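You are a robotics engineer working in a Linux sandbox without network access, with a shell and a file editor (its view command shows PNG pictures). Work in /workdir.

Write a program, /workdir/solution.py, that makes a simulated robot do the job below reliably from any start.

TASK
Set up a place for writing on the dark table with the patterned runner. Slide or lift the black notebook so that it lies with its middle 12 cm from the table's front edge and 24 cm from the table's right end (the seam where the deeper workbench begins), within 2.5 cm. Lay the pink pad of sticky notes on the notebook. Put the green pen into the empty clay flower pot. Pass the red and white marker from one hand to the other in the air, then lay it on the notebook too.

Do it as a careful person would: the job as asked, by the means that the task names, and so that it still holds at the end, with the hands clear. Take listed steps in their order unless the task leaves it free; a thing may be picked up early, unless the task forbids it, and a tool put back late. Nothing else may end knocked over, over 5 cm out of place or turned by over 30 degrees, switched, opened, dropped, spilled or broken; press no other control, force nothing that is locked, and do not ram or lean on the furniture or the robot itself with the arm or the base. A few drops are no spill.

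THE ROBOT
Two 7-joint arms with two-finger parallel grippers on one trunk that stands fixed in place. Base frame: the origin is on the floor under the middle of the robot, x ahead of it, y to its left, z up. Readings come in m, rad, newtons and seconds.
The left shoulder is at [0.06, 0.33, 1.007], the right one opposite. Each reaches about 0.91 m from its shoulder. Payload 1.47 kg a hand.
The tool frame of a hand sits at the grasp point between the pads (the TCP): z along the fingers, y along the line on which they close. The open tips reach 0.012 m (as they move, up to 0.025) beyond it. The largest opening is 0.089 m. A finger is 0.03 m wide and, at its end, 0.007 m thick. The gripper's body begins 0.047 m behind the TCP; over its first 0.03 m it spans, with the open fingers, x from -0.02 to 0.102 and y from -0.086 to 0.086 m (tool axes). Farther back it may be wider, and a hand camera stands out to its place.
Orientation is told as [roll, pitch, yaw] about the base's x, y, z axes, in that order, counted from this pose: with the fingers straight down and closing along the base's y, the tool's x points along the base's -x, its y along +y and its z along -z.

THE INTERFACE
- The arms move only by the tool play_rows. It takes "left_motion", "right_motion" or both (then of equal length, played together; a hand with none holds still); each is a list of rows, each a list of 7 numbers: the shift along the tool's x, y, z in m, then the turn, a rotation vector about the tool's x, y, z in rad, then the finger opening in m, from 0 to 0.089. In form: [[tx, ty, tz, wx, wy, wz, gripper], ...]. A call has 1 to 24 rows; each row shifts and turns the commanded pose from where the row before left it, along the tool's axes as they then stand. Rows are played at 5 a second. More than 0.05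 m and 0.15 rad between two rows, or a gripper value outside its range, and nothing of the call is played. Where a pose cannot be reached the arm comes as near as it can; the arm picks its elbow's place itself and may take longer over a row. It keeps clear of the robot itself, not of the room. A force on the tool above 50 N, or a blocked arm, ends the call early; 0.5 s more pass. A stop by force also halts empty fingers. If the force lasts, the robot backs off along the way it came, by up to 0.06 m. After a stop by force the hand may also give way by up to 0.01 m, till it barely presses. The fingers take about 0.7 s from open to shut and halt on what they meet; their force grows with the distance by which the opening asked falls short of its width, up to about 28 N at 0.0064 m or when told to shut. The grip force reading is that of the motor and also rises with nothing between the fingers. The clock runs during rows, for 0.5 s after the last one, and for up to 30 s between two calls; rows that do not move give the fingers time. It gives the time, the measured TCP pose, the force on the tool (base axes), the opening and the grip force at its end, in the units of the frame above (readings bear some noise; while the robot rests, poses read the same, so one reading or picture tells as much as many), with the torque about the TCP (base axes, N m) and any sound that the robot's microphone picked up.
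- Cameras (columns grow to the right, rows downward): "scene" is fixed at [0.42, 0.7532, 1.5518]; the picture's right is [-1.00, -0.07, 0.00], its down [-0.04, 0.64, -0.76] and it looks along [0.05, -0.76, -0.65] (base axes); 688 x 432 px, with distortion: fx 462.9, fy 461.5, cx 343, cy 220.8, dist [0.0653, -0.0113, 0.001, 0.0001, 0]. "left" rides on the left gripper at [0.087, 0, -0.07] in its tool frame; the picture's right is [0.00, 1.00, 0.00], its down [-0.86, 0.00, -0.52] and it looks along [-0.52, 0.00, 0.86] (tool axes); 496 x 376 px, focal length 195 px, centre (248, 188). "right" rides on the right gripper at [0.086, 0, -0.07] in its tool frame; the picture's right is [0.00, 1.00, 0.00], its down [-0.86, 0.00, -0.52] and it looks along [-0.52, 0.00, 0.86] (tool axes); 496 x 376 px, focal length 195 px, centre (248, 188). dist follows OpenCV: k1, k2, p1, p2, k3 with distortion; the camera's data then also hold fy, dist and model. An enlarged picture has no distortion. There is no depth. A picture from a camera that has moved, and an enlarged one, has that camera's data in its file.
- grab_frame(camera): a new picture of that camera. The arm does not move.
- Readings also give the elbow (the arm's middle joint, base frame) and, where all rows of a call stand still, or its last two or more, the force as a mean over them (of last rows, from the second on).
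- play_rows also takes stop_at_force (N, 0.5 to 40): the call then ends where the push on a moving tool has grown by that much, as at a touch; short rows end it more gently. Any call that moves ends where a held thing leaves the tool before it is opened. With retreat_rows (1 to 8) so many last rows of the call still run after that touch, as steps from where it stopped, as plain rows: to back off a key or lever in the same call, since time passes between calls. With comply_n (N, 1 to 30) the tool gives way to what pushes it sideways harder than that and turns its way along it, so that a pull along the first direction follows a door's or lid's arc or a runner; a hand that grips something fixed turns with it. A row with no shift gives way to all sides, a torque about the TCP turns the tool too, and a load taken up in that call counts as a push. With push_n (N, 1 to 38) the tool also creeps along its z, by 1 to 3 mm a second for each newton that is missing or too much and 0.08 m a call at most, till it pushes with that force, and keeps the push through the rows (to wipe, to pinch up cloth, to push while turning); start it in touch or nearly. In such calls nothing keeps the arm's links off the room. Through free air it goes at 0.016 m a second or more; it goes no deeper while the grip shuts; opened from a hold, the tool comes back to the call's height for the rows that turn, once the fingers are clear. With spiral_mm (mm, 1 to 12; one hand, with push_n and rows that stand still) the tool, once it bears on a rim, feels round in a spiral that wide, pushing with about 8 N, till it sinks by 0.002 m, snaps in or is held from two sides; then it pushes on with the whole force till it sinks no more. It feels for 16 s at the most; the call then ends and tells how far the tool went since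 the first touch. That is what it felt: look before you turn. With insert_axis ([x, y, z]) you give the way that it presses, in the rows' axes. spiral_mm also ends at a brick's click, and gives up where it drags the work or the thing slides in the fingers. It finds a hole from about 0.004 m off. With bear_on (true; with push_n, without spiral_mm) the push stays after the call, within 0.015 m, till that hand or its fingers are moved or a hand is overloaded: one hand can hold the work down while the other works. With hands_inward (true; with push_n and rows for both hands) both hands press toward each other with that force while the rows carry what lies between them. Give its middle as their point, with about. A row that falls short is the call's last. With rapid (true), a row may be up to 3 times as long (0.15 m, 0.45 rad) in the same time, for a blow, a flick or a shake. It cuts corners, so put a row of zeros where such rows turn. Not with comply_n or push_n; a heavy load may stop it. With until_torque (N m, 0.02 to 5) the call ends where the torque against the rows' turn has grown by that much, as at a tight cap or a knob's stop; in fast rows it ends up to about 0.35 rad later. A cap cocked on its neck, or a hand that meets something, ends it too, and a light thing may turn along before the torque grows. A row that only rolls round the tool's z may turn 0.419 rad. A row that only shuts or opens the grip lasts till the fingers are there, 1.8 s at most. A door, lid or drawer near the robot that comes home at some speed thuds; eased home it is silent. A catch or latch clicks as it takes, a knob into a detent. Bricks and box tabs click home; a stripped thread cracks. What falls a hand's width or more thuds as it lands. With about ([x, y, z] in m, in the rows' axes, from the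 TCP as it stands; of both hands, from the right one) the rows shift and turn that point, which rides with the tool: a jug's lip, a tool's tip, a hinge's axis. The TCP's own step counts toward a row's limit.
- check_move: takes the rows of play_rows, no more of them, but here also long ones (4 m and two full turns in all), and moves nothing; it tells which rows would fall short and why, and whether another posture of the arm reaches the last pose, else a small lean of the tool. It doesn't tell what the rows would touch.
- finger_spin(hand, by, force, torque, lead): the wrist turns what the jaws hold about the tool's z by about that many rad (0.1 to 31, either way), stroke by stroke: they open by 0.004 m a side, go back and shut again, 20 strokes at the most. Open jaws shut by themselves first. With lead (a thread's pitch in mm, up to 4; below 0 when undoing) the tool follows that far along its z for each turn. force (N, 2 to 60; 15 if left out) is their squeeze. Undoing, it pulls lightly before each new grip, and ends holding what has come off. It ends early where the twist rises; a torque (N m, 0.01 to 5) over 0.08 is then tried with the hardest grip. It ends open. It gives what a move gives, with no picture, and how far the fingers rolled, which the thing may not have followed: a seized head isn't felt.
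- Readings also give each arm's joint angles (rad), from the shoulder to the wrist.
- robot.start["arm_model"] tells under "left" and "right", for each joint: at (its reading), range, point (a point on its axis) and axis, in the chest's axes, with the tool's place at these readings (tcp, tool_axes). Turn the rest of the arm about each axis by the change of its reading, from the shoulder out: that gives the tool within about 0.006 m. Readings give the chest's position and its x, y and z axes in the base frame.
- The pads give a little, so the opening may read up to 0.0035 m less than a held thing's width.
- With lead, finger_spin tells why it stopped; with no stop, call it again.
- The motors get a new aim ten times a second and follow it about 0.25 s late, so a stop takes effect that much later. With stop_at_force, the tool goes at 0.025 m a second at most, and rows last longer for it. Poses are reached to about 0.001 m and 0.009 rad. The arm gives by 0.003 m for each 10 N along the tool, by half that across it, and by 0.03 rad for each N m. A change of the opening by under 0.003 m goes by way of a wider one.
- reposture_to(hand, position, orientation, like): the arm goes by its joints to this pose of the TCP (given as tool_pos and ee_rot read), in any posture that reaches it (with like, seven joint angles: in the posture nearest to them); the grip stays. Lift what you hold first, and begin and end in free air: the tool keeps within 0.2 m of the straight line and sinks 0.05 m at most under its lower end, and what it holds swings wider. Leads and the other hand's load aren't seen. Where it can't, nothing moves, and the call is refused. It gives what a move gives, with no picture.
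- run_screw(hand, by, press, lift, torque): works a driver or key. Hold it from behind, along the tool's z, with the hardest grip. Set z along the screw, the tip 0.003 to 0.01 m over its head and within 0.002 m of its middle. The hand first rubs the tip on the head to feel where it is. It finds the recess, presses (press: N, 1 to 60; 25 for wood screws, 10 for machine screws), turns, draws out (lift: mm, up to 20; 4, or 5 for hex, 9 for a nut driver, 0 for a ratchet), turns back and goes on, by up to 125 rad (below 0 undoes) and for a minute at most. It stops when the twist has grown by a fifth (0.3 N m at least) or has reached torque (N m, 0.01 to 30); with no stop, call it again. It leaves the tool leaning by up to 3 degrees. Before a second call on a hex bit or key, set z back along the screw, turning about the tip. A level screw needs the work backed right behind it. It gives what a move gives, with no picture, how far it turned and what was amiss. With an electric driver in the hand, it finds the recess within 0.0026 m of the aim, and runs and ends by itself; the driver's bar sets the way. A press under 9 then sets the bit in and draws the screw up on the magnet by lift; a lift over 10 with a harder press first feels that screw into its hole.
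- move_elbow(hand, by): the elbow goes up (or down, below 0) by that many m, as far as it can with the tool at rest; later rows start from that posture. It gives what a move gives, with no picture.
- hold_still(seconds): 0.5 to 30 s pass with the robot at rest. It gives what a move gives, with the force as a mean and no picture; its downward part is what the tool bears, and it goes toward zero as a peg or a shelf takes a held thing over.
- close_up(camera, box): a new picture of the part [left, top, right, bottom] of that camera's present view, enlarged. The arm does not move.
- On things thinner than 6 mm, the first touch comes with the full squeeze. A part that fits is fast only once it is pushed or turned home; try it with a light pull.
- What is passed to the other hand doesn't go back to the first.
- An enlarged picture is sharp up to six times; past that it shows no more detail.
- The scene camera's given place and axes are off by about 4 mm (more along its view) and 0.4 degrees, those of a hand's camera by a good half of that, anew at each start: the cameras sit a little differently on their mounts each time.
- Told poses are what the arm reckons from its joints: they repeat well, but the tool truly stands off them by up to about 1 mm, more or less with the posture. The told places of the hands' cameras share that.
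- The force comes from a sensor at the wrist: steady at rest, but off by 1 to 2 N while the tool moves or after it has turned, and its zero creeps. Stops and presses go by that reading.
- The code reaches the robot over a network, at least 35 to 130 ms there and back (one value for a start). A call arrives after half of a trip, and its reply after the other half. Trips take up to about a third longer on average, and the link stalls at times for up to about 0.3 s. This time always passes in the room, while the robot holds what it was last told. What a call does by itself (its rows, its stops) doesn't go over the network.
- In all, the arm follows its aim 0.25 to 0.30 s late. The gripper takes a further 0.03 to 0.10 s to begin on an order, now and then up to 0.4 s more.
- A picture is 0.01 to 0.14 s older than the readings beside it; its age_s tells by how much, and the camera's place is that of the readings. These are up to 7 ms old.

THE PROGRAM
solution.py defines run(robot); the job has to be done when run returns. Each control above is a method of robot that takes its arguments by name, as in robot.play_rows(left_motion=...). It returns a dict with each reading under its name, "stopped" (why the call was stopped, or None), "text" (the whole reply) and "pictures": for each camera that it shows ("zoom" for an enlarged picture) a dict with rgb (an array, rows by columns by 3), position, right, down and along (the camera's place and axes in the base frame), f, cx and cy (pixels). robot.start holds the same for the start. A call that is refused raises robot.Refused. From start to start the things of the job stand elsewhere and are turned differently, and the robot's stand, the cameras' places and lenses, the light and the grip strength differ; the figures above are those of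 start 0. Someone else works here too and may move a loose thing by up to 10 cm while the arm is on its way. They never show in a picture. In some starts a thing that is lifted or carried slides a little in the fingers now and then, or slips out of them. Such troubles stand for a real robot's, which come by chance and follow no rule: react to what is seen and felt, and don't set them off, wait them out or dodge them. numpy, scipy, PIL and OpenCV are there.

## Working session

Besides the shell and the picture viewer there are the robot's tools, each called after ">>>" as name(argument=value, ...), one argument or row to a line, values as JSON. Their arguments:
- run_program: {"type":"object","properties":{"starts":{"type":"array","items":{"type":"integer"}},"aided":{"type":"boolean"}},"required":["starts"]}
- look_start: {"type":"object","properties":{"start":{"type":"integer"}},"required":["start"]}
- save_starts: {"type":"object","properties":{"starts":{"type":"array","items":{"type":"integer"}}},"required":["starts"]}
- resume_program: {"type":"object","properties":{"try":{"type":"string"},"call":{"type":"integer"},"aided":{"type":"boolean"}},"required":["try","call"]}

Start 0 reads:
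time_s: 0.0
left_tool_pos: [0.3471, 0.1811, 1.2161]
left_ee_rot: [0.0, 0.0, 0.0]
left_ft_force: [0.0, 0.0, 0.0]
left_wrist_torque: [0.0, 0.0, 0.0]
left_grip_width: 0.0888
left_gripper_force: 0.0
left_joint angles: [1.173, -0.456, -0.445, 1.688, -0.199, 1.866, -2.433]
left_elbow: [0.0469, 0.418, 1.2909]
right_tool_pos: [0.3099, -0.0823, 1.2538]
right_ee_rot: [0.0, 0.0, -0.001]
right_ft_force: [0.0, 0.0, 0.0]
right_wrist_torque: [0.0, 0.0, 0.0]
right_grip_width: 0.0888
right_gripper_force: 0.1
right_joint angles: [0.679, -0.23, 0.079, 1.429, 0.019, 1.941, -2.379]
right_elbow: [0.0449, -0.3369, 1.3039]
chest position: [-0.0001, -0.0, 1.007]
chest axes: [[1.0, 0.0, 0.0], [0.0, 1.0, 0.0], [0.0, 0.0, 1.0]]
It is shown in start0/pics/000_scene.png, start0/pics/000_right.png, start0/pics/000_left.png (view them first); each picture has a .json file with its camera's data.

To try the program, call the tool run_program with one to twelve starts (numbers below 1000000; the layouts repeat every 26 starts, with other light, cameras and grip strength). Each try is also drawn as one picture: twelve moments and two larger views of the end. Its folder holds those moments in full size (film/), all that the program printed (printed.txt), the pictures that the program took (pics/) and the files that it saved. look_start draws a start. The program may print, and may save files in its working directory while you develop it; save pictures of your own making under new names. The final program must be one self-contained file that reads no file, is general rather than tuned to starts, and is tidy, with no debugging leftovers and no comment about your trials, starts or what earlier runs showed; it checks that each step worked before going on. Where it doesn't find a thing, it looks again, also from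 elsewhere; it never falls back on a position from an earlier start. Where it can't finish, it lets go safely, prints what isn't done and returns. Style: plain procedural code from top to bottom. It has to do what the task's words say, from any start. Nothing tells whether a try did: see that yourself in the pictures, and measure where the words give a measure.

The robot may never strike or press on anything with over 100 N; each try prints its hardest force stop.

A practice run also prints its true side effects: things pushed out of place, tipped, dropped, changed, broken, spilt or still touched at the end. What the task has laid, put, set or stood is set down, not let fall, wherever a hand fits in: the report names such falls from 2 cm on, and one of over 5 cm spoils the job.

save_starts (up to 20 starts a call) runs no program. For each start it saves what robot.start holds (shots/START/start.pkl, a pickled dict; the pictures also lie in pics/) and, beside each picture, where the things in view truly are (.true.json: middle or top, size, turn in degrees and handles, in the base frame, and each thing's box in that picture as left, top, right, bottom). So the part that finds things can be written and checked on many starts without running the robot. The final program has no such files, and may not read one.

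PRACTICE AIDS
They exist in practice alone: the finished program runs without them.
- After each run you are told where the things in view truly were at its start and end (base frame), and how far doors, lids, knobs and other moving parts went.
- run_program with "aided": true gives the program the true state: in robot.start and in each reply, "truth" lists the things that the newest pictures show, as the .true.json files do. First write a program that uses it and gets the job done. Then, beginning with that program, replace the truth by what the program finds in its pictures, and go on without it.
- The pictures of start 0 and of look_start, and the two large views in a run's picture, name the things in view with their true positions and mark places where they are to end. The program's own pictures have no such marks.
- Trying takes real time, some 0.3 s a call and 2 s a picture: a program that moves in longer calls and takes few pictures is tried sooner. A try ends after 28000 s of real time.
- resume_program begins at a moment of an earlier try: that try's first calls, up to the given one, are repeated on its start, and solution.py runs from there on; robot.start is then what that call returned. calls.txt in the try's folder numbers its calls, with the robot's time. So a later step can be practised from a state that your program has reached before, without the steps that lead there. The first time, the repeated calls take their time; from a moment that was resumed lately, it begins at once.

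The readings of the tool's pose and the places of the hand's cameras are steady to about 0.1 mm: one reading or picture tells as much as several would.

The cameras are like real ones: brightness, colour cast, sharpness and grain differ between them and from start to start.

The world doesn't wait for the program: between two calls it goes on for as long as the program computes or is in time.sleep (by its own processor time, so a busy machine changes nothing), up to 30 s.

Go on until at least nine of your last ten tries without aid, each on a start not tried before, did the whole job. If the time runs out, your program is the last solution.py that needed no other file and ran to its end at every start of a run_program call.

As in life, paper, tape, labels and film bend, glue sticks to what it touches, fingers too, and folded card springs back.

```bash
cd /workdir; ls -laR . | head -50; cat start0/pics/*.json; nproc; python3 -c "import cv2, scipy, numpy; print(cv2.__version__, scipy.__version__, numpy.__version__)"
```

```text
.:
total 16
drwxr-xr-x  4 agent agent 4096 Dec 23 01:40 .
drwxr-xr-x 22 root  root  4096 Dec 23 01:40 ..
drwxr-xr-x  2 agent agent 4096 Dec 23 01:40 pics
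drwxr-xr-x  3 agent agent 4096 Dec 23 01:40 start0

./pics:
total 8
drwxr-xr-x 2 agent agent 4096 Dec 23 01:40 .
drwxr-xr-x 4 agent agent 4096 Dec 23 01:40 ..

./start0:
total 12
drwxr-xr-x 3 agent agent 4096 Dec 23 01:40 .
drwxr-xr-x 4 agent agent 4096 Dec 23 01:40 ..
drwxr-xr-x 2 agent agent 4096 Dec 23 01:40 pics

./start0/pics:
total 1072
drwxr-xr-x 2 agent agent   4096 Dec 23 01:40 .
drwxr-xr-x 3 agent agent   4096 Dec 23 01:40 ..
-rw-r--r-- 1 agent agent    196 Jan  1  1970 000_left.json
-rw-r--r-- 1 agent agent 287497 Jan  1  1970 000_left.png
-rw-r--r-- 1 agent agent    194 Jan  1  1970 000_right.json
-rw-r--r-- 1 agent agent 270576 Jan  1  1970 000_right.png
-rw-r--r-- 1 agent agent    274 Jan  1  1970 000_scene.json
-rw-r--r-- 1 agent agent 510925 Jan  1  1970 000_scene.png
{"position": [0.2603, 0.1817, 1.2857], "right": [-0.0012, 1.0, -0.0001], "down": [0.8561, 0.0012, 0.5168], "along": [0.5168, 0.0006, -0.8561], "f": 194.8, "cx": 248.0, "cy": 188.0, "age_s": 0.082}{"position": [0.225, -0.0822, 1.3247], "right": [0.0005, 1.0, -0.0], "down": [0.8559, -0.0004, 0.5171], "along": [0.5171, -0.0002, -0.8559], "f": 194.8, "cx": 248.0, "cy": 188.0, "age_s": 0.084}{"position": [0.42, 0.7532, 1.5518], "right": [-0.9976, -0.0688, 0.0], "down": [-0.0444, 0.6443, -0.7635], "along": [0.0525, -0.7617, -0.6458], "f": 462.9, "cx": 343.0, "cy": 220.8, "fy": 461.5, "dist": [0.0653, -0.0113, 0.001, 0.0001, 0], "model": "radial", "age_s": 0.084}2
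4.12.0 1.16.1 2.3.5
```

View /workdir/start0/pics/000_scene.png

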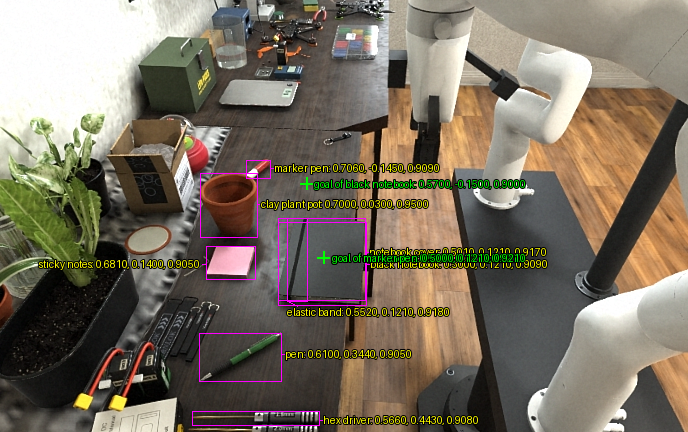

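View /workdir/start0/pics/000_right.png

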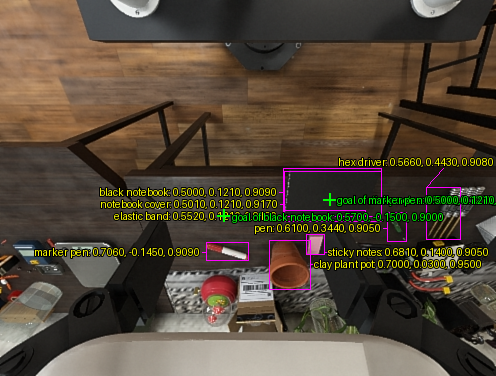

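View /workdir/start0/pics/000_left.png

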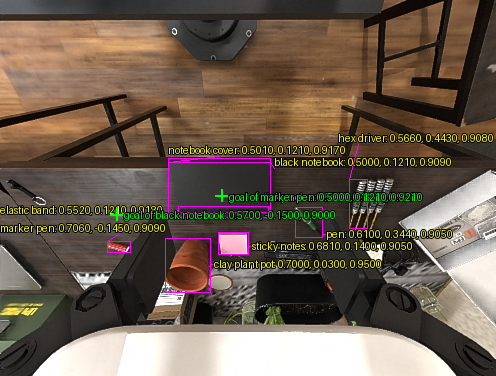

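>>> save_starts(
  starts=[0,1,2,3,4,5,6,7,8,9,10,11,12,13,14,15],
)

```text
shots/0: start.pkl, pics/000_scene.true.json, pics/000_right.true.json, pics/000_left.true.json
shots/1: start.pkl, pics/000_scene.true.json, pics/000_right.true.json, pics/000_left.true.json
shots/2: start.pkl, pics/000_scene.true.json, pics/000_right.true.json, pics/000_left.true.json
shots/3: start.pkl, pics/000_scene.true.json, pics/000_right.true.json, pics/000_left.true.json
shots/4: start.pkl, pics/000_scene.true.json, pics/000_right.true.json, pics/000_left.true.json
shots/5: start.pkl, pics/000_scene.true.json, pics/000_right.true.json, pics/000_left.true.json
shots/6: start.pkl, pics/000_scene.true.json, pics/000_right.true.json, pics/000_left.true.json
shots/7: start.pkl, pics/000_scene.true.json, pics/000_right.true.json, pics/000_left.true.json
shots/8: start.pkl, pics/000_scene.true.json, pics/000_right.true.json, pics/000_left.true.json
shots/9: start.pkl, pics/000_scene.true.json, pics/000_right.true.json, pics/000_left.true.json
shots/10: start.pkl, pics/000_scene.true.json, pics/000_right.true.json, pics/000_left.true.json
shots/11: start.pkl, pics/000_scene.true.json, pics/000_right.true.json, pics/000_left.true.json
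shots/12: start.pkl, pics/000_scene.true.json, pics/000_right.true.json, pics/000_left.true.json
shots/13: start.pkl, pics/000_scene.true.json, pics/000_right.true.json, pics/000_left.true.json
shots/14: start.pkl, pics/000_scene.true.json, pics/000_right.true.json, pics/000_left.true.json
shots/15: start.pkl, pics/000_scene.true.json, pics/000_right.true.json, pics/000_left.true.json
```

```bash
cd /workdir; ls shots/0 shots/0/pics; cat shots/0/pics/000_scene.true.json; echo; python3 -c "
import pickle,numpy as np
d=pickle.load(open('shots/0/start.pkl','rb'))
for k,v in d.items():
    if k=='pictures':
        for c,p in v.items(): print(c,{a:(b if a!='rgb' else (b.shape,b.dtype)) for a,b in p.items()})
    else: print(k,repr(v))
"
```

```text
shots/0:
pics
start.pkl

shots/0/pics:
000_left.json
000_left.png
000_left.true.json
000_right.json
000_right.png
000_right.true.json
000_scene.json
000_scene.png
000_scene.true.json
{"time_s": 0.0, "things": [{"name": "black notebook", "centre": [0.5, 0.121, 0.909], "size": [0.15, 0.211, 0.017], "yaw": 0.0, "tilt": 0, "foot_top_z": [0.9, 0.917], "box": [278, 222, 366, 305]}, {"name": "dark table top", "top": [0.54, -0.17, 0.9], "size": [0.26, 0.15], "yaw": -90.0}, {"name": "sticky notes", "centre": [0.681, 0.14, 0.905], "size": [0.076, 0.076, 0.01], "yaw": 1.0, "tilt": 0, "foot_top_z": [0.9, 0.91], "box": [206, 246, 255, 279]}, {"name": "pen", "centre": [0.61, 0.344, 0.905], "size": [0.142, 0.012, 0.01], "yaw": 41.0, "tilt": 0, "foot_top_z": [0.9, 0.91], "box": [199, 333, 281, 381]}, {"name": "clay plant pot", "centre": [0.7, 0.03, 0.95], "size": [0.11, 0.11, 0.1], "yaw": -90.0, "tilt": 0, "foot_top_z": [0.9, 1.0], "box": [200, 173, 257, 237]}, {"name": "marker pen", "centre": [0.706, -0.145, 0.909], "size": [0.135, 0.02, 0.018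], "yaw": -115.0, "tilt": 0, "foot_top_z": [0.9, 0.918], "box": [246, 160, 270, 178]}, {"name": "notebook cover", "centre": [0.501, 0.121, 0.917], "handles": [[0.574, 0.121, 0.917]], "moves": "turns", "axis": [0.0, -1.0, 0.0], "pivot": [0.426, 0.121, 0.917], "now": -0.0, "shut_open": [0.0, 178.0], "box": [278, 218, 365, 300]}, {"name": "elastic band", "centre": [0.552, 0.121, 0.918], "handles": [[0.552, 0.121, 0.919]], "moves": "slides", "axis": [1.0, 0.0, 0.0], "now": -0.0, "shut_open": [0.0, 0.029], "box": [287, 218, 307, 301]}, {"name": "hex driver", "centre": [0.566, 0.443, 0.908], "size": [0.016, 0.179, 0.016], "yaw": -86.0, "tilt": 0, "foot_top_z": [0.9, 0.916], "box": [192, 411, 319, 425]}]}
stopped None
text 'time_s: 0.0\nleft_tool_pos: [0.3471, 0.1811, 1.2161]\nleft_ee_rot: [0.0, 0.0, 0.0]\nleft_ft_force: [0.0, 0.0, 0.0]\nleft_wrist_torque: [0.0, 0.0, 0.0]\nleft_grip_width: 0.0888\nleft_gripper_force: 0.0\nleft_joint angles: [1.173, -0.456, -0.445, 1.688, -0.199, 1.866, -2.433]\nleft_elbow: [0.0469, 0.418, 1.2909]\nright_tool_pos: [0.3099, -0.0823, 1.2538]\nright_ee_rot: [0.0, 0.0, -0.001]\nright_ft_force: [0.0, 0.0, 0.0]\nright_wrist_torque: [0.0, 0.0, 0.0]\nright_grip_width: 0.0888\nright_gripper_force: 0.1\nright_joint angles: [0.679, -0.23, 0.079, 1.429, 0.019, 1.941, -2.379]\nright_elbow: [0.0449, -0.3369, 1.3039]\nchest position: [-0.0001, -0.0, 1.007]\nchest axes: [[1.0, 0.0, 0.0], [0.0, 1.0, 0.0], [0.0, 0.0, 1.0]]'
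time_s 0.0
left_tool_pos [0.3471, 0.1811, 1.2161]
left_ee_rot [0.0, 0.0, 0.0]
left_ft_force [0.0, 0.0, 0.0]
left_wrist_torque [0.0, 0.0, 0.0]
left_grip_width 0.0888
left_gripper_force 0.0
left_joint angles [1.173, -0.456, -0.445, 1.688, -0.199, 1.866, -2.433]
left_elbow [0.0469, 0.418, 1.2909]
right_tool_pos [0.3099, -0.0823, 1.2538]
right_ee_rot [0.0, 0.0, -0.001]
right_ft_force [0.0, 0.0, 0.0]
right_wrist_torque [0.0, 0.0, 0.0]
right_grip_width 0.0888
right_gripper_force 0.1
right_joint angles [0.679, -0.23, 0.079, 1.429, 0.019, 1.941, -2.379]
right_elbow [0.0449, -0.3369, 1.3039]
chest position [-0.0001, -0.0, 1.007]
chest axes [[1.0, 0.0, 0.0], [0.0, 1.0, 0.0], [0.0, 0.0, 1.0]]
scene {'position': array([0.42  , 0.7532, 1.5518]), 'right': array([-0.9976, -0.0688,  0.    ]), 'down': array([-0.0444,  0.6443, -0.7635]), 'along': array([ 0.0525, -0.7617, -0.6458]), 'f': 462.9, 'cx': 343.0, 'cy': 220.8, 'fy': 461.5, 'dist': array([ 0.0653, -0.0113,  0.001 ,  0.0001,  0.    ]), 'model': 'radial', 'age_s': 0.084, 'rgb': ((432, 688, 3), dtype('uint8'))}
right {'position': array([ 0.225 , -0.0822,  1.3247]), 'right': array([ 5.e-04,  1.e+00, -0.e+00]), 'down': array([ 8.559e-01, -4.000e-04,  5.171e-01]), 'along': array([ 5.171e-01, -2.000e-04, -8.559e-01]), 'f': 194.8, 'cx': 248.0, 'cy': 188.0, 'age_s': 0.084, 'rgb': ((376, 496, 3), dtype('uint8'))}
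left {'position': array([0.2603, 0.1817, 1.2857]), 'right': array([-1.2e-03,  1.0e+00, -1.0e-04]), 'down': array([0.8561, 0.0012, 0.5168]), 'along': array([ 5.168e-01,  6.000e-04, -8.561e-01]), 'f': 194.8, 'cx': 248.0, 'cy': 188.0, 'age_s': 0.082, 'rgb': ((376, 496, 3), dtype('uint8'))}
arm_model {'left': {'at': [1.17216, -0.45466, -0.44523, 1.68704, -0.19862, 1.86488, -2.43247], 'range': [[-3.05433, 3.05433], [-2.02458, 2.05949], [-3.05433, 3.05433], [-0.05236, 3.15905], [-3.05433, 3.05433], [-1.65806, 3.10669], [-3.05433, 3.05433]], 'point': [[0.06, 0.33, 0.0], [0.06, 0.33, 0.0], [0.01, 0.4486, 0.2632], [0.0474, 0.4181, 0.284], [0.2896, 0.2307, 0.4559], [0.2896, 0.2307, 0.4559], [0.3472, 0.1812, 0.3589]], 'axis': [[0.0, 0.0, -1.0], [0.9216, 0.3882, 0.0], [0.1705, -0.4047, -0.8984], [0.6815, 0.7069, -0.1891], [-0.7266, 0.6231, -0.2895], [0.651, 0.7591, -0.0003], [0.0006, -0.0001, 1.0]], 'slides': [False, False, False, False, False, False, False], 'tcp': [0.3471, 0.1812, 0.2091], 'tool_axes': [[-1.0, -0.0002, 0.0006], [-0.0002, 1.0, 0.0001], [-0.0006, 0.0001, -1.0]]}, 'right': {'at': [0.67841, -0.23073, 0.07767, 1.43012, 0.01955, 1.9415, -2.37906], 'range': [[-3.05433, 3.05433], [-2.02458, 2.05949], [-3.05433, 3.05433], [-0.05236, 3.15905], [-3.05433, 3.05433], [-1.65806, 3.10669], [-3.05433, 3.05433]], 'point': [[0.06, -0.33, 0.0], [0.06, -0.33, 0.0], [0.0078, -0.3721, 0.2852], [0.0449, -0.3369, 0.2972], [0.2548, -0.135, 0.4935], [0.2548, -0.135, 0.4935], [0.3098, -0.0826, 0.3965]], 'axis': [[0.0, 0.0, 1.0], [-0.6276, 0.7786, 0.0], [-0.1781, -0.1435, 0.9735], [-0.6845, 0.7288, -0.0178], [0.675, 0.6428, 0.3622], [-0.6897, 0.7241, 0.0004], [-0.0004, 0.0002, -1.0]], 'slides': [False, False, False, False, False, False, False], 'tcp': [0.3097, -0.0826, 0.2467], 'tool_axes':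 [[-1.0, 0.0014, 0.0004], [0.0014, 1.0, 0.0002], [-0.0004, 0.0002, -1.0]]}}
```

```bash
cd /workdir; cat > show.py <<'E'
import json,pickle,sys,numpy as np
for s in map(int,sys.argv[1:]):
    T={}
    for c in ('scene','left','right'):
        for t in json.load(open(f'shots/{s}/pics/000_{c}.true.json'))['things']: T[t['name']]=t
    d=pickle.load(open(f'shots/{s}/start.pkl','rb'))
    print('==',s,d['left_tool_pos'],d['right_tool_pos'],d['pictures']['scene']['position'],d['pictures']['scene']['f'],d['chest position'],d['pictures']['left']['f'])
    for n,t in T.items():
        if n in('notebook cover','elastic band'): 
            if n=='notebook cover': print('   cover', t['pivot'],t['axis'])
            continue
        print('  ',n,t.get('centre',t.get('top')),t.get('size'),t.get('yaw'),t.get('tilt'))
E
python3 show.py $(seq 0 15)
python3 -c "
from PIL import Image
for k in range(4):
    W=Image.new('RGB',(688*2,432*2))
    for i in range(4):
        W.paste(Image.open(f'shots/{k*4+i}/pics/000_scene.png'),(688*(i%2),432*(i//2)))
    W.save(f'pics/m{k}.png')
"
```

```text
== 0 [0.3471, 0.1811, 1.2161] [0.3099, -0.0823, 1.2538] [0.42   0.7532 1.5518] 462.9 [-0.0001, -0.0, 1.007] 194.8
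   black notebook [0.5, 0.121, 0.909] [0.15, 0.211, 0.017] 0.0 0
   dark table top [0.54, -0.17, 0.9] [0.26, 0.15] -90.0 None
   sticky notes [0.681, 0.14, 0.905] [0.076, 0.076, 0.01] 1.0 0
   pen [0.61, 0.344, 0.905] [0.142, 0.012, 0.01] 41.0 0
   clay plant pot [0.7, 0.03, 0.95] [0.11, 0.11, 0.1] -90.0 0
   marker pen [0.706, -0.145, 0.909] [0.135, 0.02, 0.018] -115.0 0
   cover [0.426, 0.121, 0.917] [0.0, -1.0, 0.0]
   hex driver [0.566, 0.443, 0.908] [0.016, 0.179, 0.016] -86.0 0
== 1 [0.3167, 0.2305, 1.2735] [0.3142, -0.0621, 1.259] [0.8684 0.9011 1.9537] 584.6 [0.0002, -0.0, 1.0071] 194.8
   black notebook [0.5, 0.171, 0.909] [0.15, 0.211, 0.017] 0.0 0
   dark table top [0.54, -0.12, 0.9] [0.26, 0.15] -90.0 None
   sticky notes [0.675, 0.194, 0.905] [0.076, 0.076, 0.01] 82.0 0
   pen [0.561, 0.364, 0.905] [0.142, 0.012, 0.01] 120.0 0
   clay plant pot [0.7, 0.08, 0.95] [0.11, 0.11, 0.1] -90.0 0
   marker pen [0.742, -0.153, 0.909] [0.135, 0.02, 0.018] -128.0 0
   cover [0.426, 0.171, 0.917] [0.0, -1.0, 0.0]
== 2 [0.3018, 0.109, 1.2956] [0.3512, -0.1722, 1.233] [0.9271 0.6173 1.5346] 486.7 [-0.0001, -0.0001, 1.0069] 194.8
   black notebook [0.5, 0.071, 0.909] [0.15, 0.211, 0.017] 0.0 0
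   dark table top [0.54, -0.22, 0.9] [0.26, 0.15] -90.0 None
   sticky notes [0.635, 0.105, 0.905] [0.076, 0.076, 0.01] 88.0 0
   pen [0.546, 0.331, 0.905] [0.142, 0.012, 0.01] -15.0 0
   clay plant pot [0.661, -0.018, 0.95] [0.11, 0.11, 0.1] 99.0 0
   marker pen [0.676, -0.212, 0.909] [0.135, 0.02, 0.018] 84.0 0
   cover [0.426, 0.071, 0.917] [0.0, -1.0, 0.0]
   bottle opener [0.505, -0.396, 0.906] [0.063, 0.019, 0.012] -146.0 0
== 3 [0.3667, 0.1369, 1.213] [0.3715, -0.1228, 1.2173] [ 0.901  -0.3258  1.7243] 446.9 [-0.0002, -0.0001, 1.007] 194.8
   black notebook [0.5, 0.071, 0.909] [0.15, 0.211, 0.017] 0.0 0
   dark table top [0.54, -0.22, 0.9] [0.26, 0.15] -90.0 None
   sticky notes [0.669, 0.137, 0.905] [0.076, 0.076, 0.01] 168.0 0
   pen [0.578, 0.258, 0.905] [0.142, 0.012, 0.01] -121.0 0
   clay plant pot [0.674, -0.006, 0.95] [0.11, 0.11, 0.1] 120.0 0
   marker pen [0.684, -0.193, 0.909] [0.135, 0.02, 0.018] 80.0 0
   cover [0.426, 0.071, 0.917] [0.0, -1.0, 0.0]
   hex driver [0.564, 0.43, 0.908] [0.016, 0.18, 0.016] -88.0 0
   key ring [0.536, -0.375, 0.903] None None None
   bottle opener [0.505, -0.396, 0.906] [0.063, 0.019, 0.012] -146.0 0
== 4 [0.2931, 0.1279, 1.2709] [0.3812, -0.0903, 1.1908] [ 0.789  -0.4991  1.856 ] 373.0 [0.0, 0.0001, 1.0069] 194.8
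   black notebook [0.55, 0.121, 0.909] [0.15, 0.211, 0.017] 0.0 0
   dark table top [0.59, -0.17, 0.9] [0.26, 0.15] -90.0 None
   sticky notes [0.692, 0.192, 0.905] [0.076, 0.076, 0.01] 170.0 0
   pen [0.645, 0.341, 0.905] [0.142, 0.012, 0.01] -72.0 0
   clay plant pot [0.699, 0.042, 0.95] [0.11, 0.11, 0.1] 88.0 0
   marker pen [0.74, -0.342, 0.909] [0.135, 0.02, 0.018] 54.0 0
   cover [0.476, 0.121, 0.917] [0.0, -1.0, 0.0]
   bottle opener [0.555, -0.346, 0.906] [0.063, 0.019, 0.012] -146.0 0
== 5 [0.2918, 0.132, 1.3095] [0.3026, -0.1051, 1.2612] [0.8884 0.6725 2.023 ] 584.6 [0.0, -0.0, 1.0068] 194.8
   black notebook [0.5, 0.071, 0.909] [0.15, 0.211, 0.017] 0.0 0
   dark table top [0.54, -0.22, 0.9] [0.26, 0.15] -90.0 None
   sticky notes [0.68, 0.099, 0.905] [0.076, 0.076, 0.01] -85.0 0
   pen [0.525, 0.249, 0.905] [0.142, 0.012, 0.01] 19.0 0
   clay plant pot [0.7, -0.02, 0.95] [0.11, 0.11, 0.1] -90.0 0
   marker pen [0.738, -0.239, 0.909] [0.135, 0.02, 0.018] 64.0 0
   cover [0.426, 0.071, 0.917] [0.0, -1.0, 0.0]
== 6 [0.3143, 0.2334, 1.2702] [0.3768, -0.1086, 1.2133] [0.7879 0.7172 1.6917] 471.9 [-0.0001, -0.0002, 1.0072] 194.8
   black notebook [0.5, 0.171, 0.909] [0.15, 0.211, 0.017] 0.0 0
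   dark table top [0.54, -0.12, 0.9] [0.26, 0.15] -90.0 None
   sticky notes [0.65, 0.23, 0.905] [0.076, 0.076, 0.01] -90.0 0
   pen [0.556, 0.368, 0.905] [0.142, 0.012, 0.01] 96.0 0
   clay plant pot [0.7, 0.08, 0.95] [0.11, 0.11, 0.1] -90.0 0
   marker pen [0.751, -0.288, 0.909] [0.135, 0.02, 0.018] 88.0 0
   bottle opener [0.505, -0.296, 0.906] [0.063, 0.019, 0.012] -146.0 0
   cover [0.426, 0.171, 0.917] [0.0, -1.0, 0.0]
== 7 [0.2971, 0.1199, 1.2828] [0.3031, -0.1035, 1.2692] [0.7859 0.6598 1.6001] 502.2 [0.0, 0.0, 1.007] 194.8
   black notebook [0.45, 0.071, 0.909] [0.15, 0.211, 0.017] 0.0 0
   dark table top [0.49, -0.22, 0.9] [0.26, 0.15] -90.0 None
   sticky notes [0.57, 0.25, 0.905] [0.076, 0.076, 0.01] -29.0 0
   pen [0.425, 0.278, 0.905] [0.142, 0.012, 0.01] 91.0 0
   clay plant pot [0.601, -0.006, 0.95] [0.11, 0.11, 0.1] 99.0 0
   marker pen [0.694, -0.242, 0.909] [0.135, 0.02, 0.018] -146.0 0
   cover [0.376, 0.071, 0.917] [0.0, -1.0, 0.0]
== 8 [0.3461, 0.1824, 1.2347] [0.3141, -0.0648, 1.2497] [ 0.6798 -0.4919  1.6993] 412.2 [0.0, 0.0, 1.0071] 194.8
   black notebook [0.45, 0.121, 0.909] [0.15, 0.211, 0.017] 0.0 0
   dark table top [0.49, -0.17, 0.9] [0.26, 0.15] -90.0 None
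   sticky notes [0.627, 0.174, 0.905] [0.076, 0.076, 0.01] 171.0 0
   pen [0.437, 0.354, 0.905] [0.142, 0.012, 0.01] 124.0 0
   clay plant pot [0.65, 0.03, 0.95] [0.11, 0.11, 0.1] -90.0 0
   marker pen [0.682, -0.137, 0.909] [0.135, 0.02, 0.018] -5.0 0
   cover [0.376, 0.121, 0.917] [0.0, -1.0, 0.0]
   hex driver [0.515, 0.461, 0.908] [0.016, 0.18, 0.016] -88.0 0
== 9 [0.3196, 0.2265, 1.2568] [0.3745, -0.1149, 1.2292] [ 0.8601 -0.344   1.8343] 380.4 [-0.0, 0.0001, 1.007] 194.8
   black notebook [0.5, 0.171, 0.909] [0.15, 0.211, 0.017] 0.0 0
   dark table top [0.54, -0.12, 0.9] [0.26, 0.15] -90.0 None
   sticky notes [0.677, 0.21, 0.905] [0.076, 0.076, 0.01] 81.0 0
   pen [0.614, 0.372, 0.905] [0.142, 0.012, 0.01] 72.0 0
   clay plant pot [0.7, 0.08, 0.95] [0.11, 0.11, 0.1] -90.0 0
   marker pen [0.704, -0.262, 0.909] [0.135, 0.02, 0.018] -109.0 0
   cover [0.426, 0.171, 0.917] [0.0, -1.0, 0.0]
   bottle opener [0.505, -0.296, 0.906] [0.063, 0.019, 0.012] -146.0 0
   key ring [0.536, -0.275, 0.903] None None None
== 10 [0.3353, 0.2018, 1.2623] [0.2981, -0.1183, 1.2716] [0.8459 0.6298 1.6857] 454.4 [0.0001, -0.0001, 1.007] 194.8
   black notebook [0.5, 0.121, 0.909] [0.15, 0.211, 0.017] 0.0 0
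   dark table top [0.54, -0.17, 0.9] [0.26, 0.15] -90.0 None
   sticky notes [0.637, 0.176, 0.905] [0.076, 0.076, 0.01] 169.0 0
   pen [0.598, 0.315, 0.905] [0.142, 0.012, 0.01] 123.0 0
   clay plant pot [0.657, 0.042, 0.95] [0.11, 0.11, 0.1] 88.0 0
   marker pen [0.691, -0.358, 0.909] [0.135, 0.02, 0.018] 171.0 0
   cover [0.426, 0.121, 0.917] [0.0, -1.0, 0.0]
== 11 [0.3306, 0.2099, 1.2563] [0.3036, -0.1017, 1.2871] [ 0.644  -0.6625  1.6318] 445.8 [-0.0, 0.0, 1.007] 194.8
   black notebook [0.5, 0.121, 0.909] [0.15, 0.211, 0.017] 0.0 0
   dark table top [0.54, -0.17, 0.9] [0.26, 0.15] -90.0 None
   sticky notes [0.661, 0.184, 0.905] [0.076, 0.076, 0.01] -21.0 0
   pen [0.606, 0.323, 0.905] [0.142, 0.012, 0.01] -41.0 0
   clay plant pot [0.741, -0.087, 0.95] [0.11, 0.11, 0.1] -171.0 0
   marker pen [0.728, -0.226, 0.909] [0.135, 0.02, 0.018] 31.0 0
   cover [0.426, 0.121, 0.917] [0.0, -1.0, 0.0]
== 12 [0.2731, 0.1674, 1.3183] [0.3065, -0.0942, 1.2634] [0.6054 0.8075 1.6249] 465.1 [0.0001, 0.0, 1.0069] 194.8
   black notebook [0.55, 0.121, 0.909] [0.15, 0.211, 0.017] 0.0 0
   dark table top [0.59, -0.17, 0.9] [0.26, 0.15] -90.0 None
   sticky notes [0.714, 0.168, 0.905] [0.076, 0.076, 0.01] 166.0 0
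   pen [0.619, 0.325, 0.905] [0.142, 0.012, 0.01] -60.0 0
   clay plant pot [0.75, 0.03, 0.95] [0.11, 0.11, 0.1] -90.0 0
   marker pen [0.746, -0.364, 0.909] [0.135, 0.02, 0.018] 167.0 0
== 13 [0.3406, 0.1931, 1.2507] [0.3648, -0.1424, 1.2287] [0.9274 0.4798 1.6757] 505.8 [0.0001, -0.0003, 1.007] 194.8
   black notebook [0.55, 0.121, 0.909] [0.15, 0.211, 0.017] 0.0 0
   dark table top [0.59, -0.17, 0.9] [0.26, 0.15] -90.0 None
   sticky notes [0.7, 0.18, 0.905] [0.076, 0.076, 0.01] -90.0 0
   pen [0.581, 0.302, 0.905] [0.142, 0.012, 0.01] -137.0 0
   clay plant pot [0.706, 0.067, 0.95] [0.11, 0.11, 0.1] 89.0 0
   marker pen [0.776, -0.151, 0.909] [0.135, 0.02, 0.018] -155.0 0
   cover [0.476, 0.121, 0.917] [0.0, -1.0, 0.0]
   bottle opener [0.555, -0.346, 0.906] [0.063, 0.019, 0.012] -146.0 0
   key ring [0.586, -0.325, 0.903] None None None
== 14 [0.3407, 0.1928, 1.2277] [0.3757, -0.1095, 1.2217] [ 0.6263 -0.6151  1.5767] 415.4 [0.0, 0.0, 1.0069] 194.8
   black notebook [0.5, 0.121, 0.909] [0.15, 0.211, 0.017] 0.0 0
   dark table top [0.54, -0.17, 0.9] [0.26, 0.15] -90.0 None
   sticky notes [0.65, 0.18, 0.905] [0.076, 0.076, 0.01] -90.0 0
   pen [0.507, 0.335, 0.905] [0.142, 0.012, 0.01] -78.0 0
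   clay plant pot [0.7, 0.03, 0.95] [0.11, 0.11, 0.1] -90.0 0
   marker pen [0.733, -0.076, 0.909] [0.135, 0.02, 0.018] -180.0 0
   cover [0.426, 0.121, 0.917] [0.0, -1.0, 0.0]
   key ring [0.536, -0.325, 0.903] None None None
   bottle opener [0.505, -0.346, 0.906] [0.063, 0.019, 0.012] -146.0 0
   hex driver [0.566, 0.442, 0.908] [0.016, 0.179, 0.016] -86.0 0
== 15 [0.2914, 0.131, 1.3119] [0.3819, -0.0856, 1.191] [0.9075 0.5184 1.6864] 512.1 [0.0, -0.0001, 1.0071] 194.8
   black notebook [0.5, 0.071, 0.909] [0.15, 0.211, 0.017] 0.0 0
   dark table top [0.54, -0.22, 0.9] [0.26, 0.15] -90.0 None
   sticky notes [0.627, 0.239, 0.905] [0.076, 0.076, 0.01] 85.0 0
   pen [0.529, 0.326, 0.905] [0.142, 0.012, 0.01] -18.0 0
   clay plant pot [0.733, 0.011, 0.95] [0.11, 0.11, 0.1] -100.0 0
   marker pen [0.719, -0.143, 0.909] [0.135, 0.02, 0.018] 127.0 0
   cover [0.426, 0.071, 0.917] [0.0, -1.0, 0.0]
   key ring [0.536, -0.375, 0.903] None None None
   bottle opener [0.505, -0.396, 0.906] [0.063, 0.019, 0.012] -146.0 0
```

View /workdir/pics/m0.png

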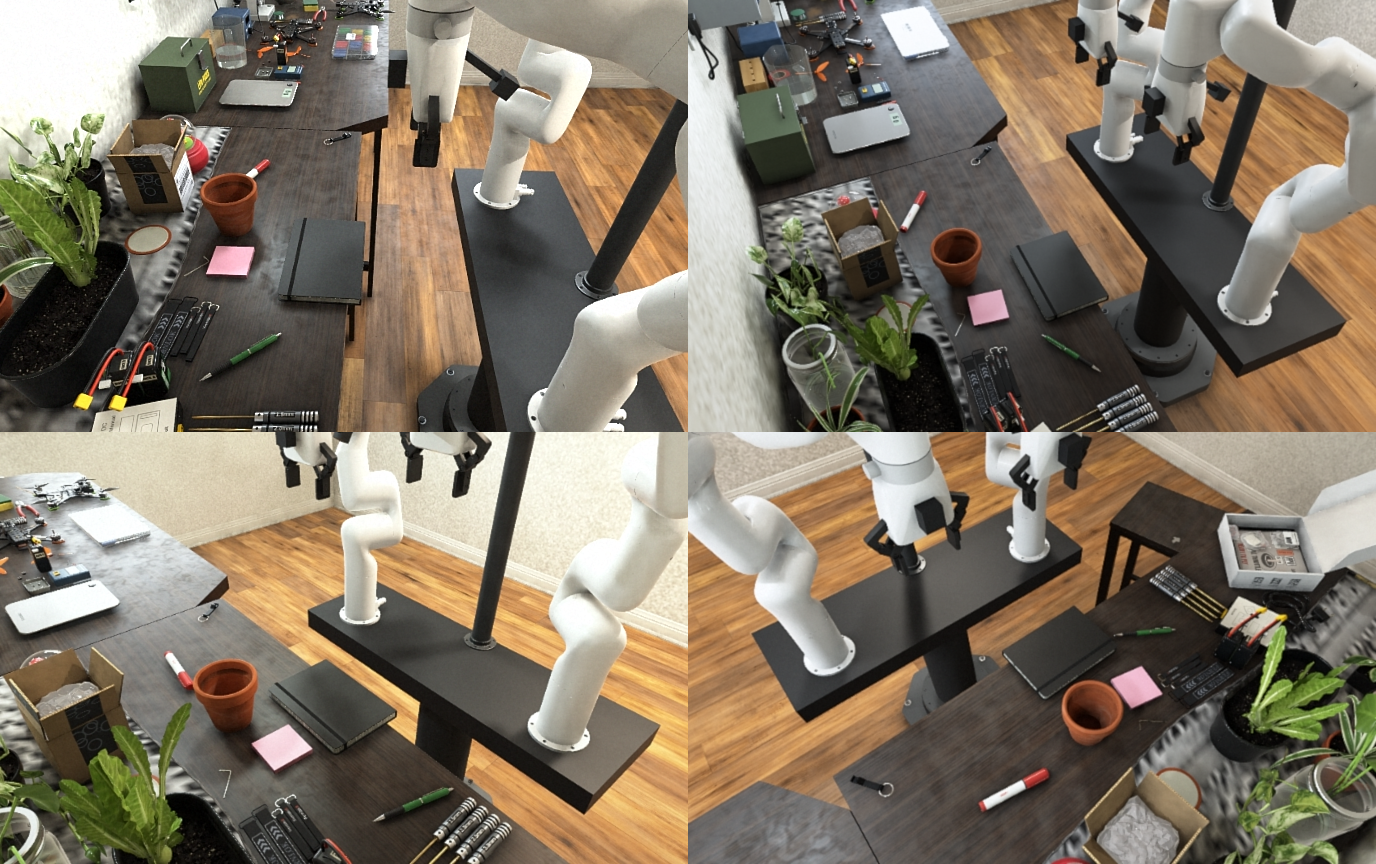

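View /workdir/pics/m1.png

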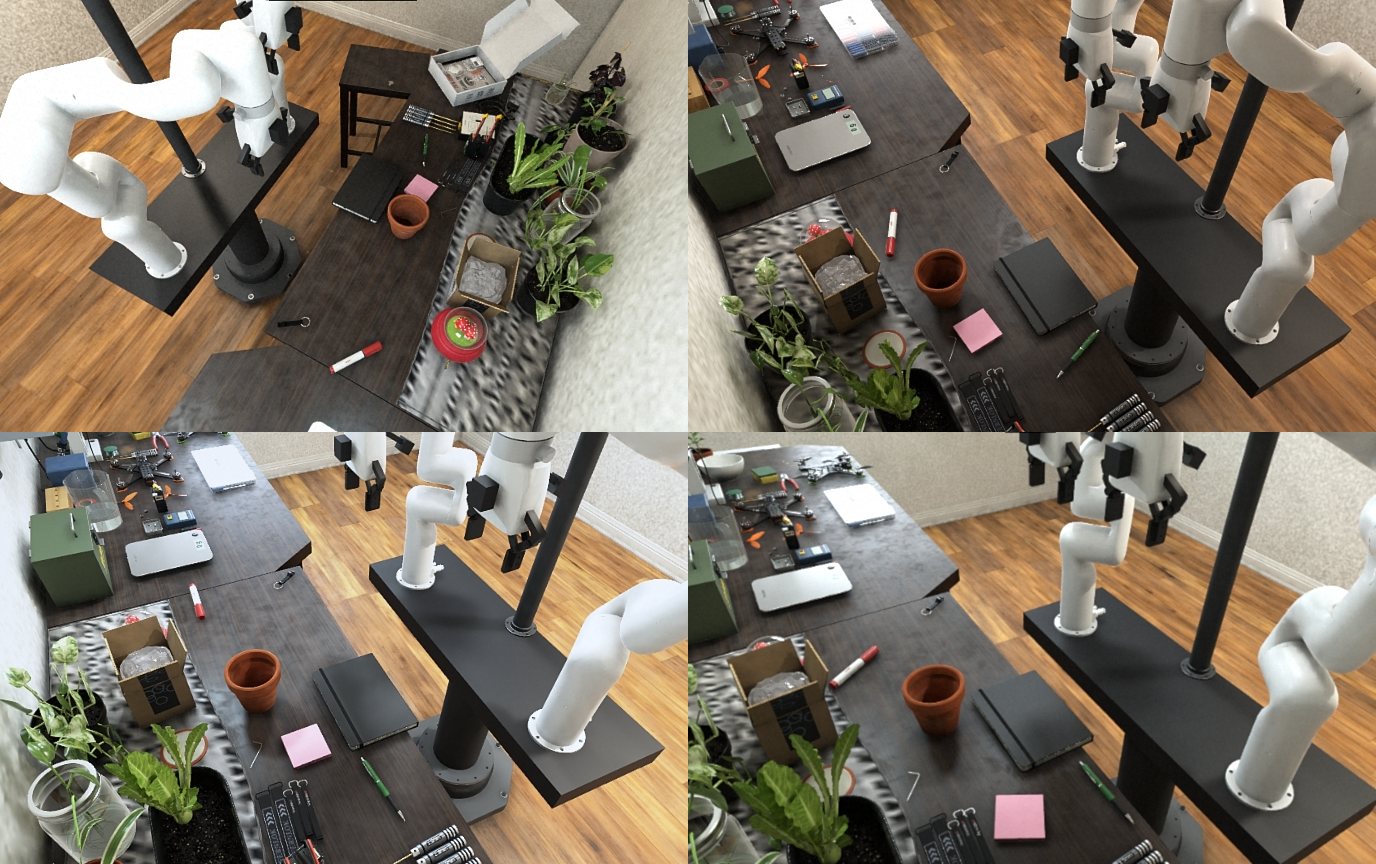

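>>> save_starts(
  starts=[16,17,18,19,20,21,22,23,24,25],
)

```text
shots/16: start.pkl, pics/000_scene.true.json, pics/000_right.true.json, pics/000_left.true.json
shots/17: start.pkl, pics/000_scene.true.json, pics/000_right.true.json, pics/000_left.true.json
shots/18: start.pkl, pics/000_scene.true.json, pics/000_right.true.json, pics/000_left.true.json
shots/19: start.pkl, pics/000_scene.true.json, pics/000_right.true.json, pics/000_left.true.json
shots/20: start.pkl, pics/000_scene.true.json, pics/000_right.true.json, pics/000_left.true.json
shots/21: start.pkl, pics/000_scene.true.json, pics/000_right.true.json, pics/000_left.true.json
shots/22: start.pkl, pics/000_scene.true.json, pics/000_right.true.json, pics/000_left.true.json
shots/23: start.pkl, pics/000_scene.true.json, pics/000_right.true.json, pics/000_left.true.json
shots/24: start.pkl, pics/000_scene.true.json, pics/000_right.true.json, pics/000_left.true.json
shots/25: start.pkl, pics/000_scene.true.json, pics/000_right.true.json, pics/000_left.true.json
```

```bash
cd /workdir; python3 show.py $(seq 16 25) | grep -v -e cover -e "key ring" -e "bottle" -e hex; python3 -c "
from PIL import Image
W=Image.new('RGB',(688*2,432*2))
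for i,s in enumerate([11,14,15,8]):
    W.paste(Image.open(f'shots/{s}/pics/000_scene.png'),(688*(i%2),432*(i//2)))
W.save(f'pics/m2.png')
"
```

```text
== 16 [0.348, 0.1811, 1.2194] [0.3054, -0.0974, 1.2485] [0.5456 0.6105 1.7466] 434.1 [0.0001, 0.0, 1.0069] 194.8
   black notebook [0.5, 0.121, 0.909] [0.15, 0.211, 0.017] 0.0 0
   dark table top [0.54, -0.17, 0.9] [0.26, 0.15] -90.0 None
   sticky notes [0.67, 0.166, 0.905] [0.076, 0.076, 0.01] 70.0 0
   pen [0.599, 0.344, 0.905] [0.142, 0.012, 0.01] 7.0 0
   clay plant pot [0.719, -0.015, 0.95] [0.11, 0.11, 0.1] 3.0 0
   marker pen [0.717, -0.307, 0.909] [0.135, 0.02, 0.018] -115.0 0
== 17 [0.2963, 0.1216, 1.2683] [0.2816, -0.1518, 1.2803] [0.9016 0.6352 1.6214] 442.4 [0.0002, 0.0, 1.0069] 194.8
   black notebook [0.45, 0.071, 0.909] [0.15, 0.211, 0.017] 0.0 0
   dark table top [0.49, -0.22, 0.9] [0.26, 0.15] -90.0 None
   sticky notes [0.6, 0.13, 0.905] [0.076, 0.076, 0.01] -90.0 0
   pen [0.597, 0.294, 0.905] [0.142, 0.012, 0.01] 85.0 0
   clay plant pot [0.65, -0.02, 0.95] [0.11, 0.11, 0.1] -90.0 0
   marker pen [0.674, -0.334, 0.909] [0.135, 0.02, 0.018] 27.0 0
== 18 [0.2733, 0.1667, 1.3041] [0.374, -0.1142, 1.2403] [0.8813 0.8863 1.9707] 584.6 [-0.0001, 0.0001, 1.0071] 194.8
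   black notebook [0.5, 0.121, 0.909] [0.15, 0.211, 0.017] 0.0 0
   dark table top [0.54, -0.17, 0.9] [0.26, 0.15] -90.0 None
   sticky notes [0.65, 0.18, 0.905] [0.076, 0.076, 0.01] -90.0 0
   pen [0.561, 0.31, 0.905] [0.142, 0.012, 0.01] -28.0 0
   clay plant pot [0.666, 0.056, 0.95] [0.11, 0.11, 0.1] -103.0 0
   marker pen [0.763, -0.301, 0.911] [0.135, 0.02, 0.018] -8.0 1
== 19 [0.3479, 0.1799, 1.2404] [0.3035, -0.1023, 1.2636] [0.8727 0.6252 1.5046] 445.5 [0.0, -0.0, 1.007] 194.8
   black notebook [0.55, 0.121, 0.909] [0.15, 0.211, 0.017] 0.0 0
   dark table top [0.59, -0.17, 0.9] [0.26, 0.15] -90.0 None
   sticky notes [0.7, 0.18, 0.905] [0.076, 0.076, 0.01] -90.0 0
   pen [0.603, 0.291, 0.905] [0.142, 0.012, 0.01] 176.0 0
   clay plant pot [0.731, 0.041, 0.95] [0.11, 0.11, 0.1] 77.0 0
   marker pen [0.768, -0.16, 0.909] [0.135, 0.02, 0.018] -101.0 0
== 20 [0.2995, 0.1144, 1.2769] [0.306, -0.0946, 1.2743] [0.8983 0.4749 1.8392] 442.8 [-0.0, -0.0, 1.0069] 194.8
   black notebook [0.55, 0.121, 0.909] [0.15, 0.211, 0.017] 0.0 0
   dark table top [0.59, -0.17, 0.9] [0.26, 0.15] -90.0 None
   sticky notes [0.683, 0.151, 0.905] [0.076, 0.076, 0.01] -82.0 0
   pen [0.65, 0.318, 0.905] [0.142, 0.012, 0.01] 86.0 0
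   clay plant pot [0.763, -0.02, 0.95] [0.11, 0.11, 0.1] 92.0 0
   marker pen [0.795, -0.274, 0.909] [0.135, 0.02, 0.018] 51.0 0
== 21 [0.2871, 0.1419, 1.2852] [0.3846, -0.0734, 1.1911] [0.6822 0.6304 1.6617] 504.5 [-0.0, 0.0001, 1.0069] 194.8
   black notebook [0.5, 0.121, 0.909] [0.15, 0.211, 0.017] 0.0 0
   dark table top [0.54, -0.17, 0.9] [0.26, 0.15] -90.0 None
   sticky notes [0.65, 0.18, 0.905] [0.076, 0.076, 0.01] -90.0 0
   pen [0.568, 0.309, 0.905] [0.142, 0.012, 0.01] 41.0 0
   clay plant pot [0.709, 0.048, 0.95] [0.11, 0.11, 0.1] 178.0 0
   marker pen [0.75, -0.106, 0.909] [0.135, 0.02, 0.018] -78.0 0
== 22 [0.3516, 0.1747, 1.2574] [0.3698, -0.1286, 1.1912] [0.9417 0.5205 1.6241] 539.0 [0.0001, 0.0001, 1.0071] 194.8
   black notebook [0.5, 0.121, 0.909] [0.15, 0.211, 0.017] 0.0 0
   dark table top [0.54, -0.17, 0.9] [0.26, 0.15] -90.0 None
   sticky notes [0.65, 0.18, 0.905] [0.076, 0.076, 0.01] -90.0 0
   pen [0.567, 0.285, 0.905] [0.142, 0.012, 0.01] 10.0 0
   clay plant pot [0.724, -0.02, 0.95] [0.11, 0.11, 0.1] 6.0 0
   marker pen [0.748, -0.201, 0.909] [0.135, 0.02, 0.018] 52.0 0
== 23 [0.3462, 0.1841, 1.2291] [0.2992, -0.1159, 1.2599] [ 0.6402 -0.5989  1.7088] 415.6 [-0.0, 0.0002, 1.0071] 194.8
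   black notebook [0.5, 0.121, 0.909] [0.15, 0.211, 0.017] 0.0 0
   dark table top [0.54, -0.17, 0.9] [0.26, 0.15] -90.0 None
   sticky notes [0.638, 0.179, 0.905] [0.076, 0.076, 0.01] -67.0 0
   pen [0.554, 0.374, 0.905] [0.142, 0.012, 0.01] -28.0 0
   clay plant pot [0.727, 0.01, 0.95] [0.11, 0.11, 0.1] 90.0 0
   marker pen [0.754, -0.228, 0.909] [0.135, 0.02, 0.018] 102.0 0
== 24 [0.327, 0.2151, 1.2664] [0.3641, -0.1458, 1.2586] [ 0.9317 -0.4142  1.8148] 356.9 [0.0001, -0.0001, 1.007] 194.8
   black notebook [0.55, 0.121, 0.909] [0.15, 0.211, 0.017] 0.0 0
   dark table top [0.59, -0.17, 0.9] [0.26, 0.15] -90.0 None
   sticky notes [0.7, 0.18, 0.905] [0.076, 0.076, 0.01] -90.0 0
   pen [0.638, 0.326, 0.905] [0.142, 0.012, 0.01] -108.0 0
   clay plant pot [0.728, 0.054, 0.95] [0.11, 0.11, 0.1] -93.0 0
   marker pen [0.822, -0.259, 0.909] [0.135, 0.02, 0.018] 79.0 0
== 25 [0.2835, 0.1497, 1.2866] [0.3107, -0.0774, 1.2914] [ 0.6037 -0.7505  1.6384] 451.2 [0.0002, -0.0001, 1.0069] 194.8
   black notebook [0.5, 0.171, 0.909] [0.15, 0.211, 0.017] 0.0 0
   dark table top [0.54, -0.12, 0.9] [0.26, 0.15] -90.0 None
   sticky notes [0.66, 0.198, 0.905] [0.076, 0.076, 0.01] 86.0 0
   pen [0.571, 0.363, 0.905] [0.142, 0.012, 0.01] -115.0 0
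   clay plant pot [0.712, -0.012, 0.95] [0.11, 0.11, 0.1] 2.0 0
   marker pen [0.768, -0.287, 0.909] [0.135, 0.02, 0.018] 119.0 0
```

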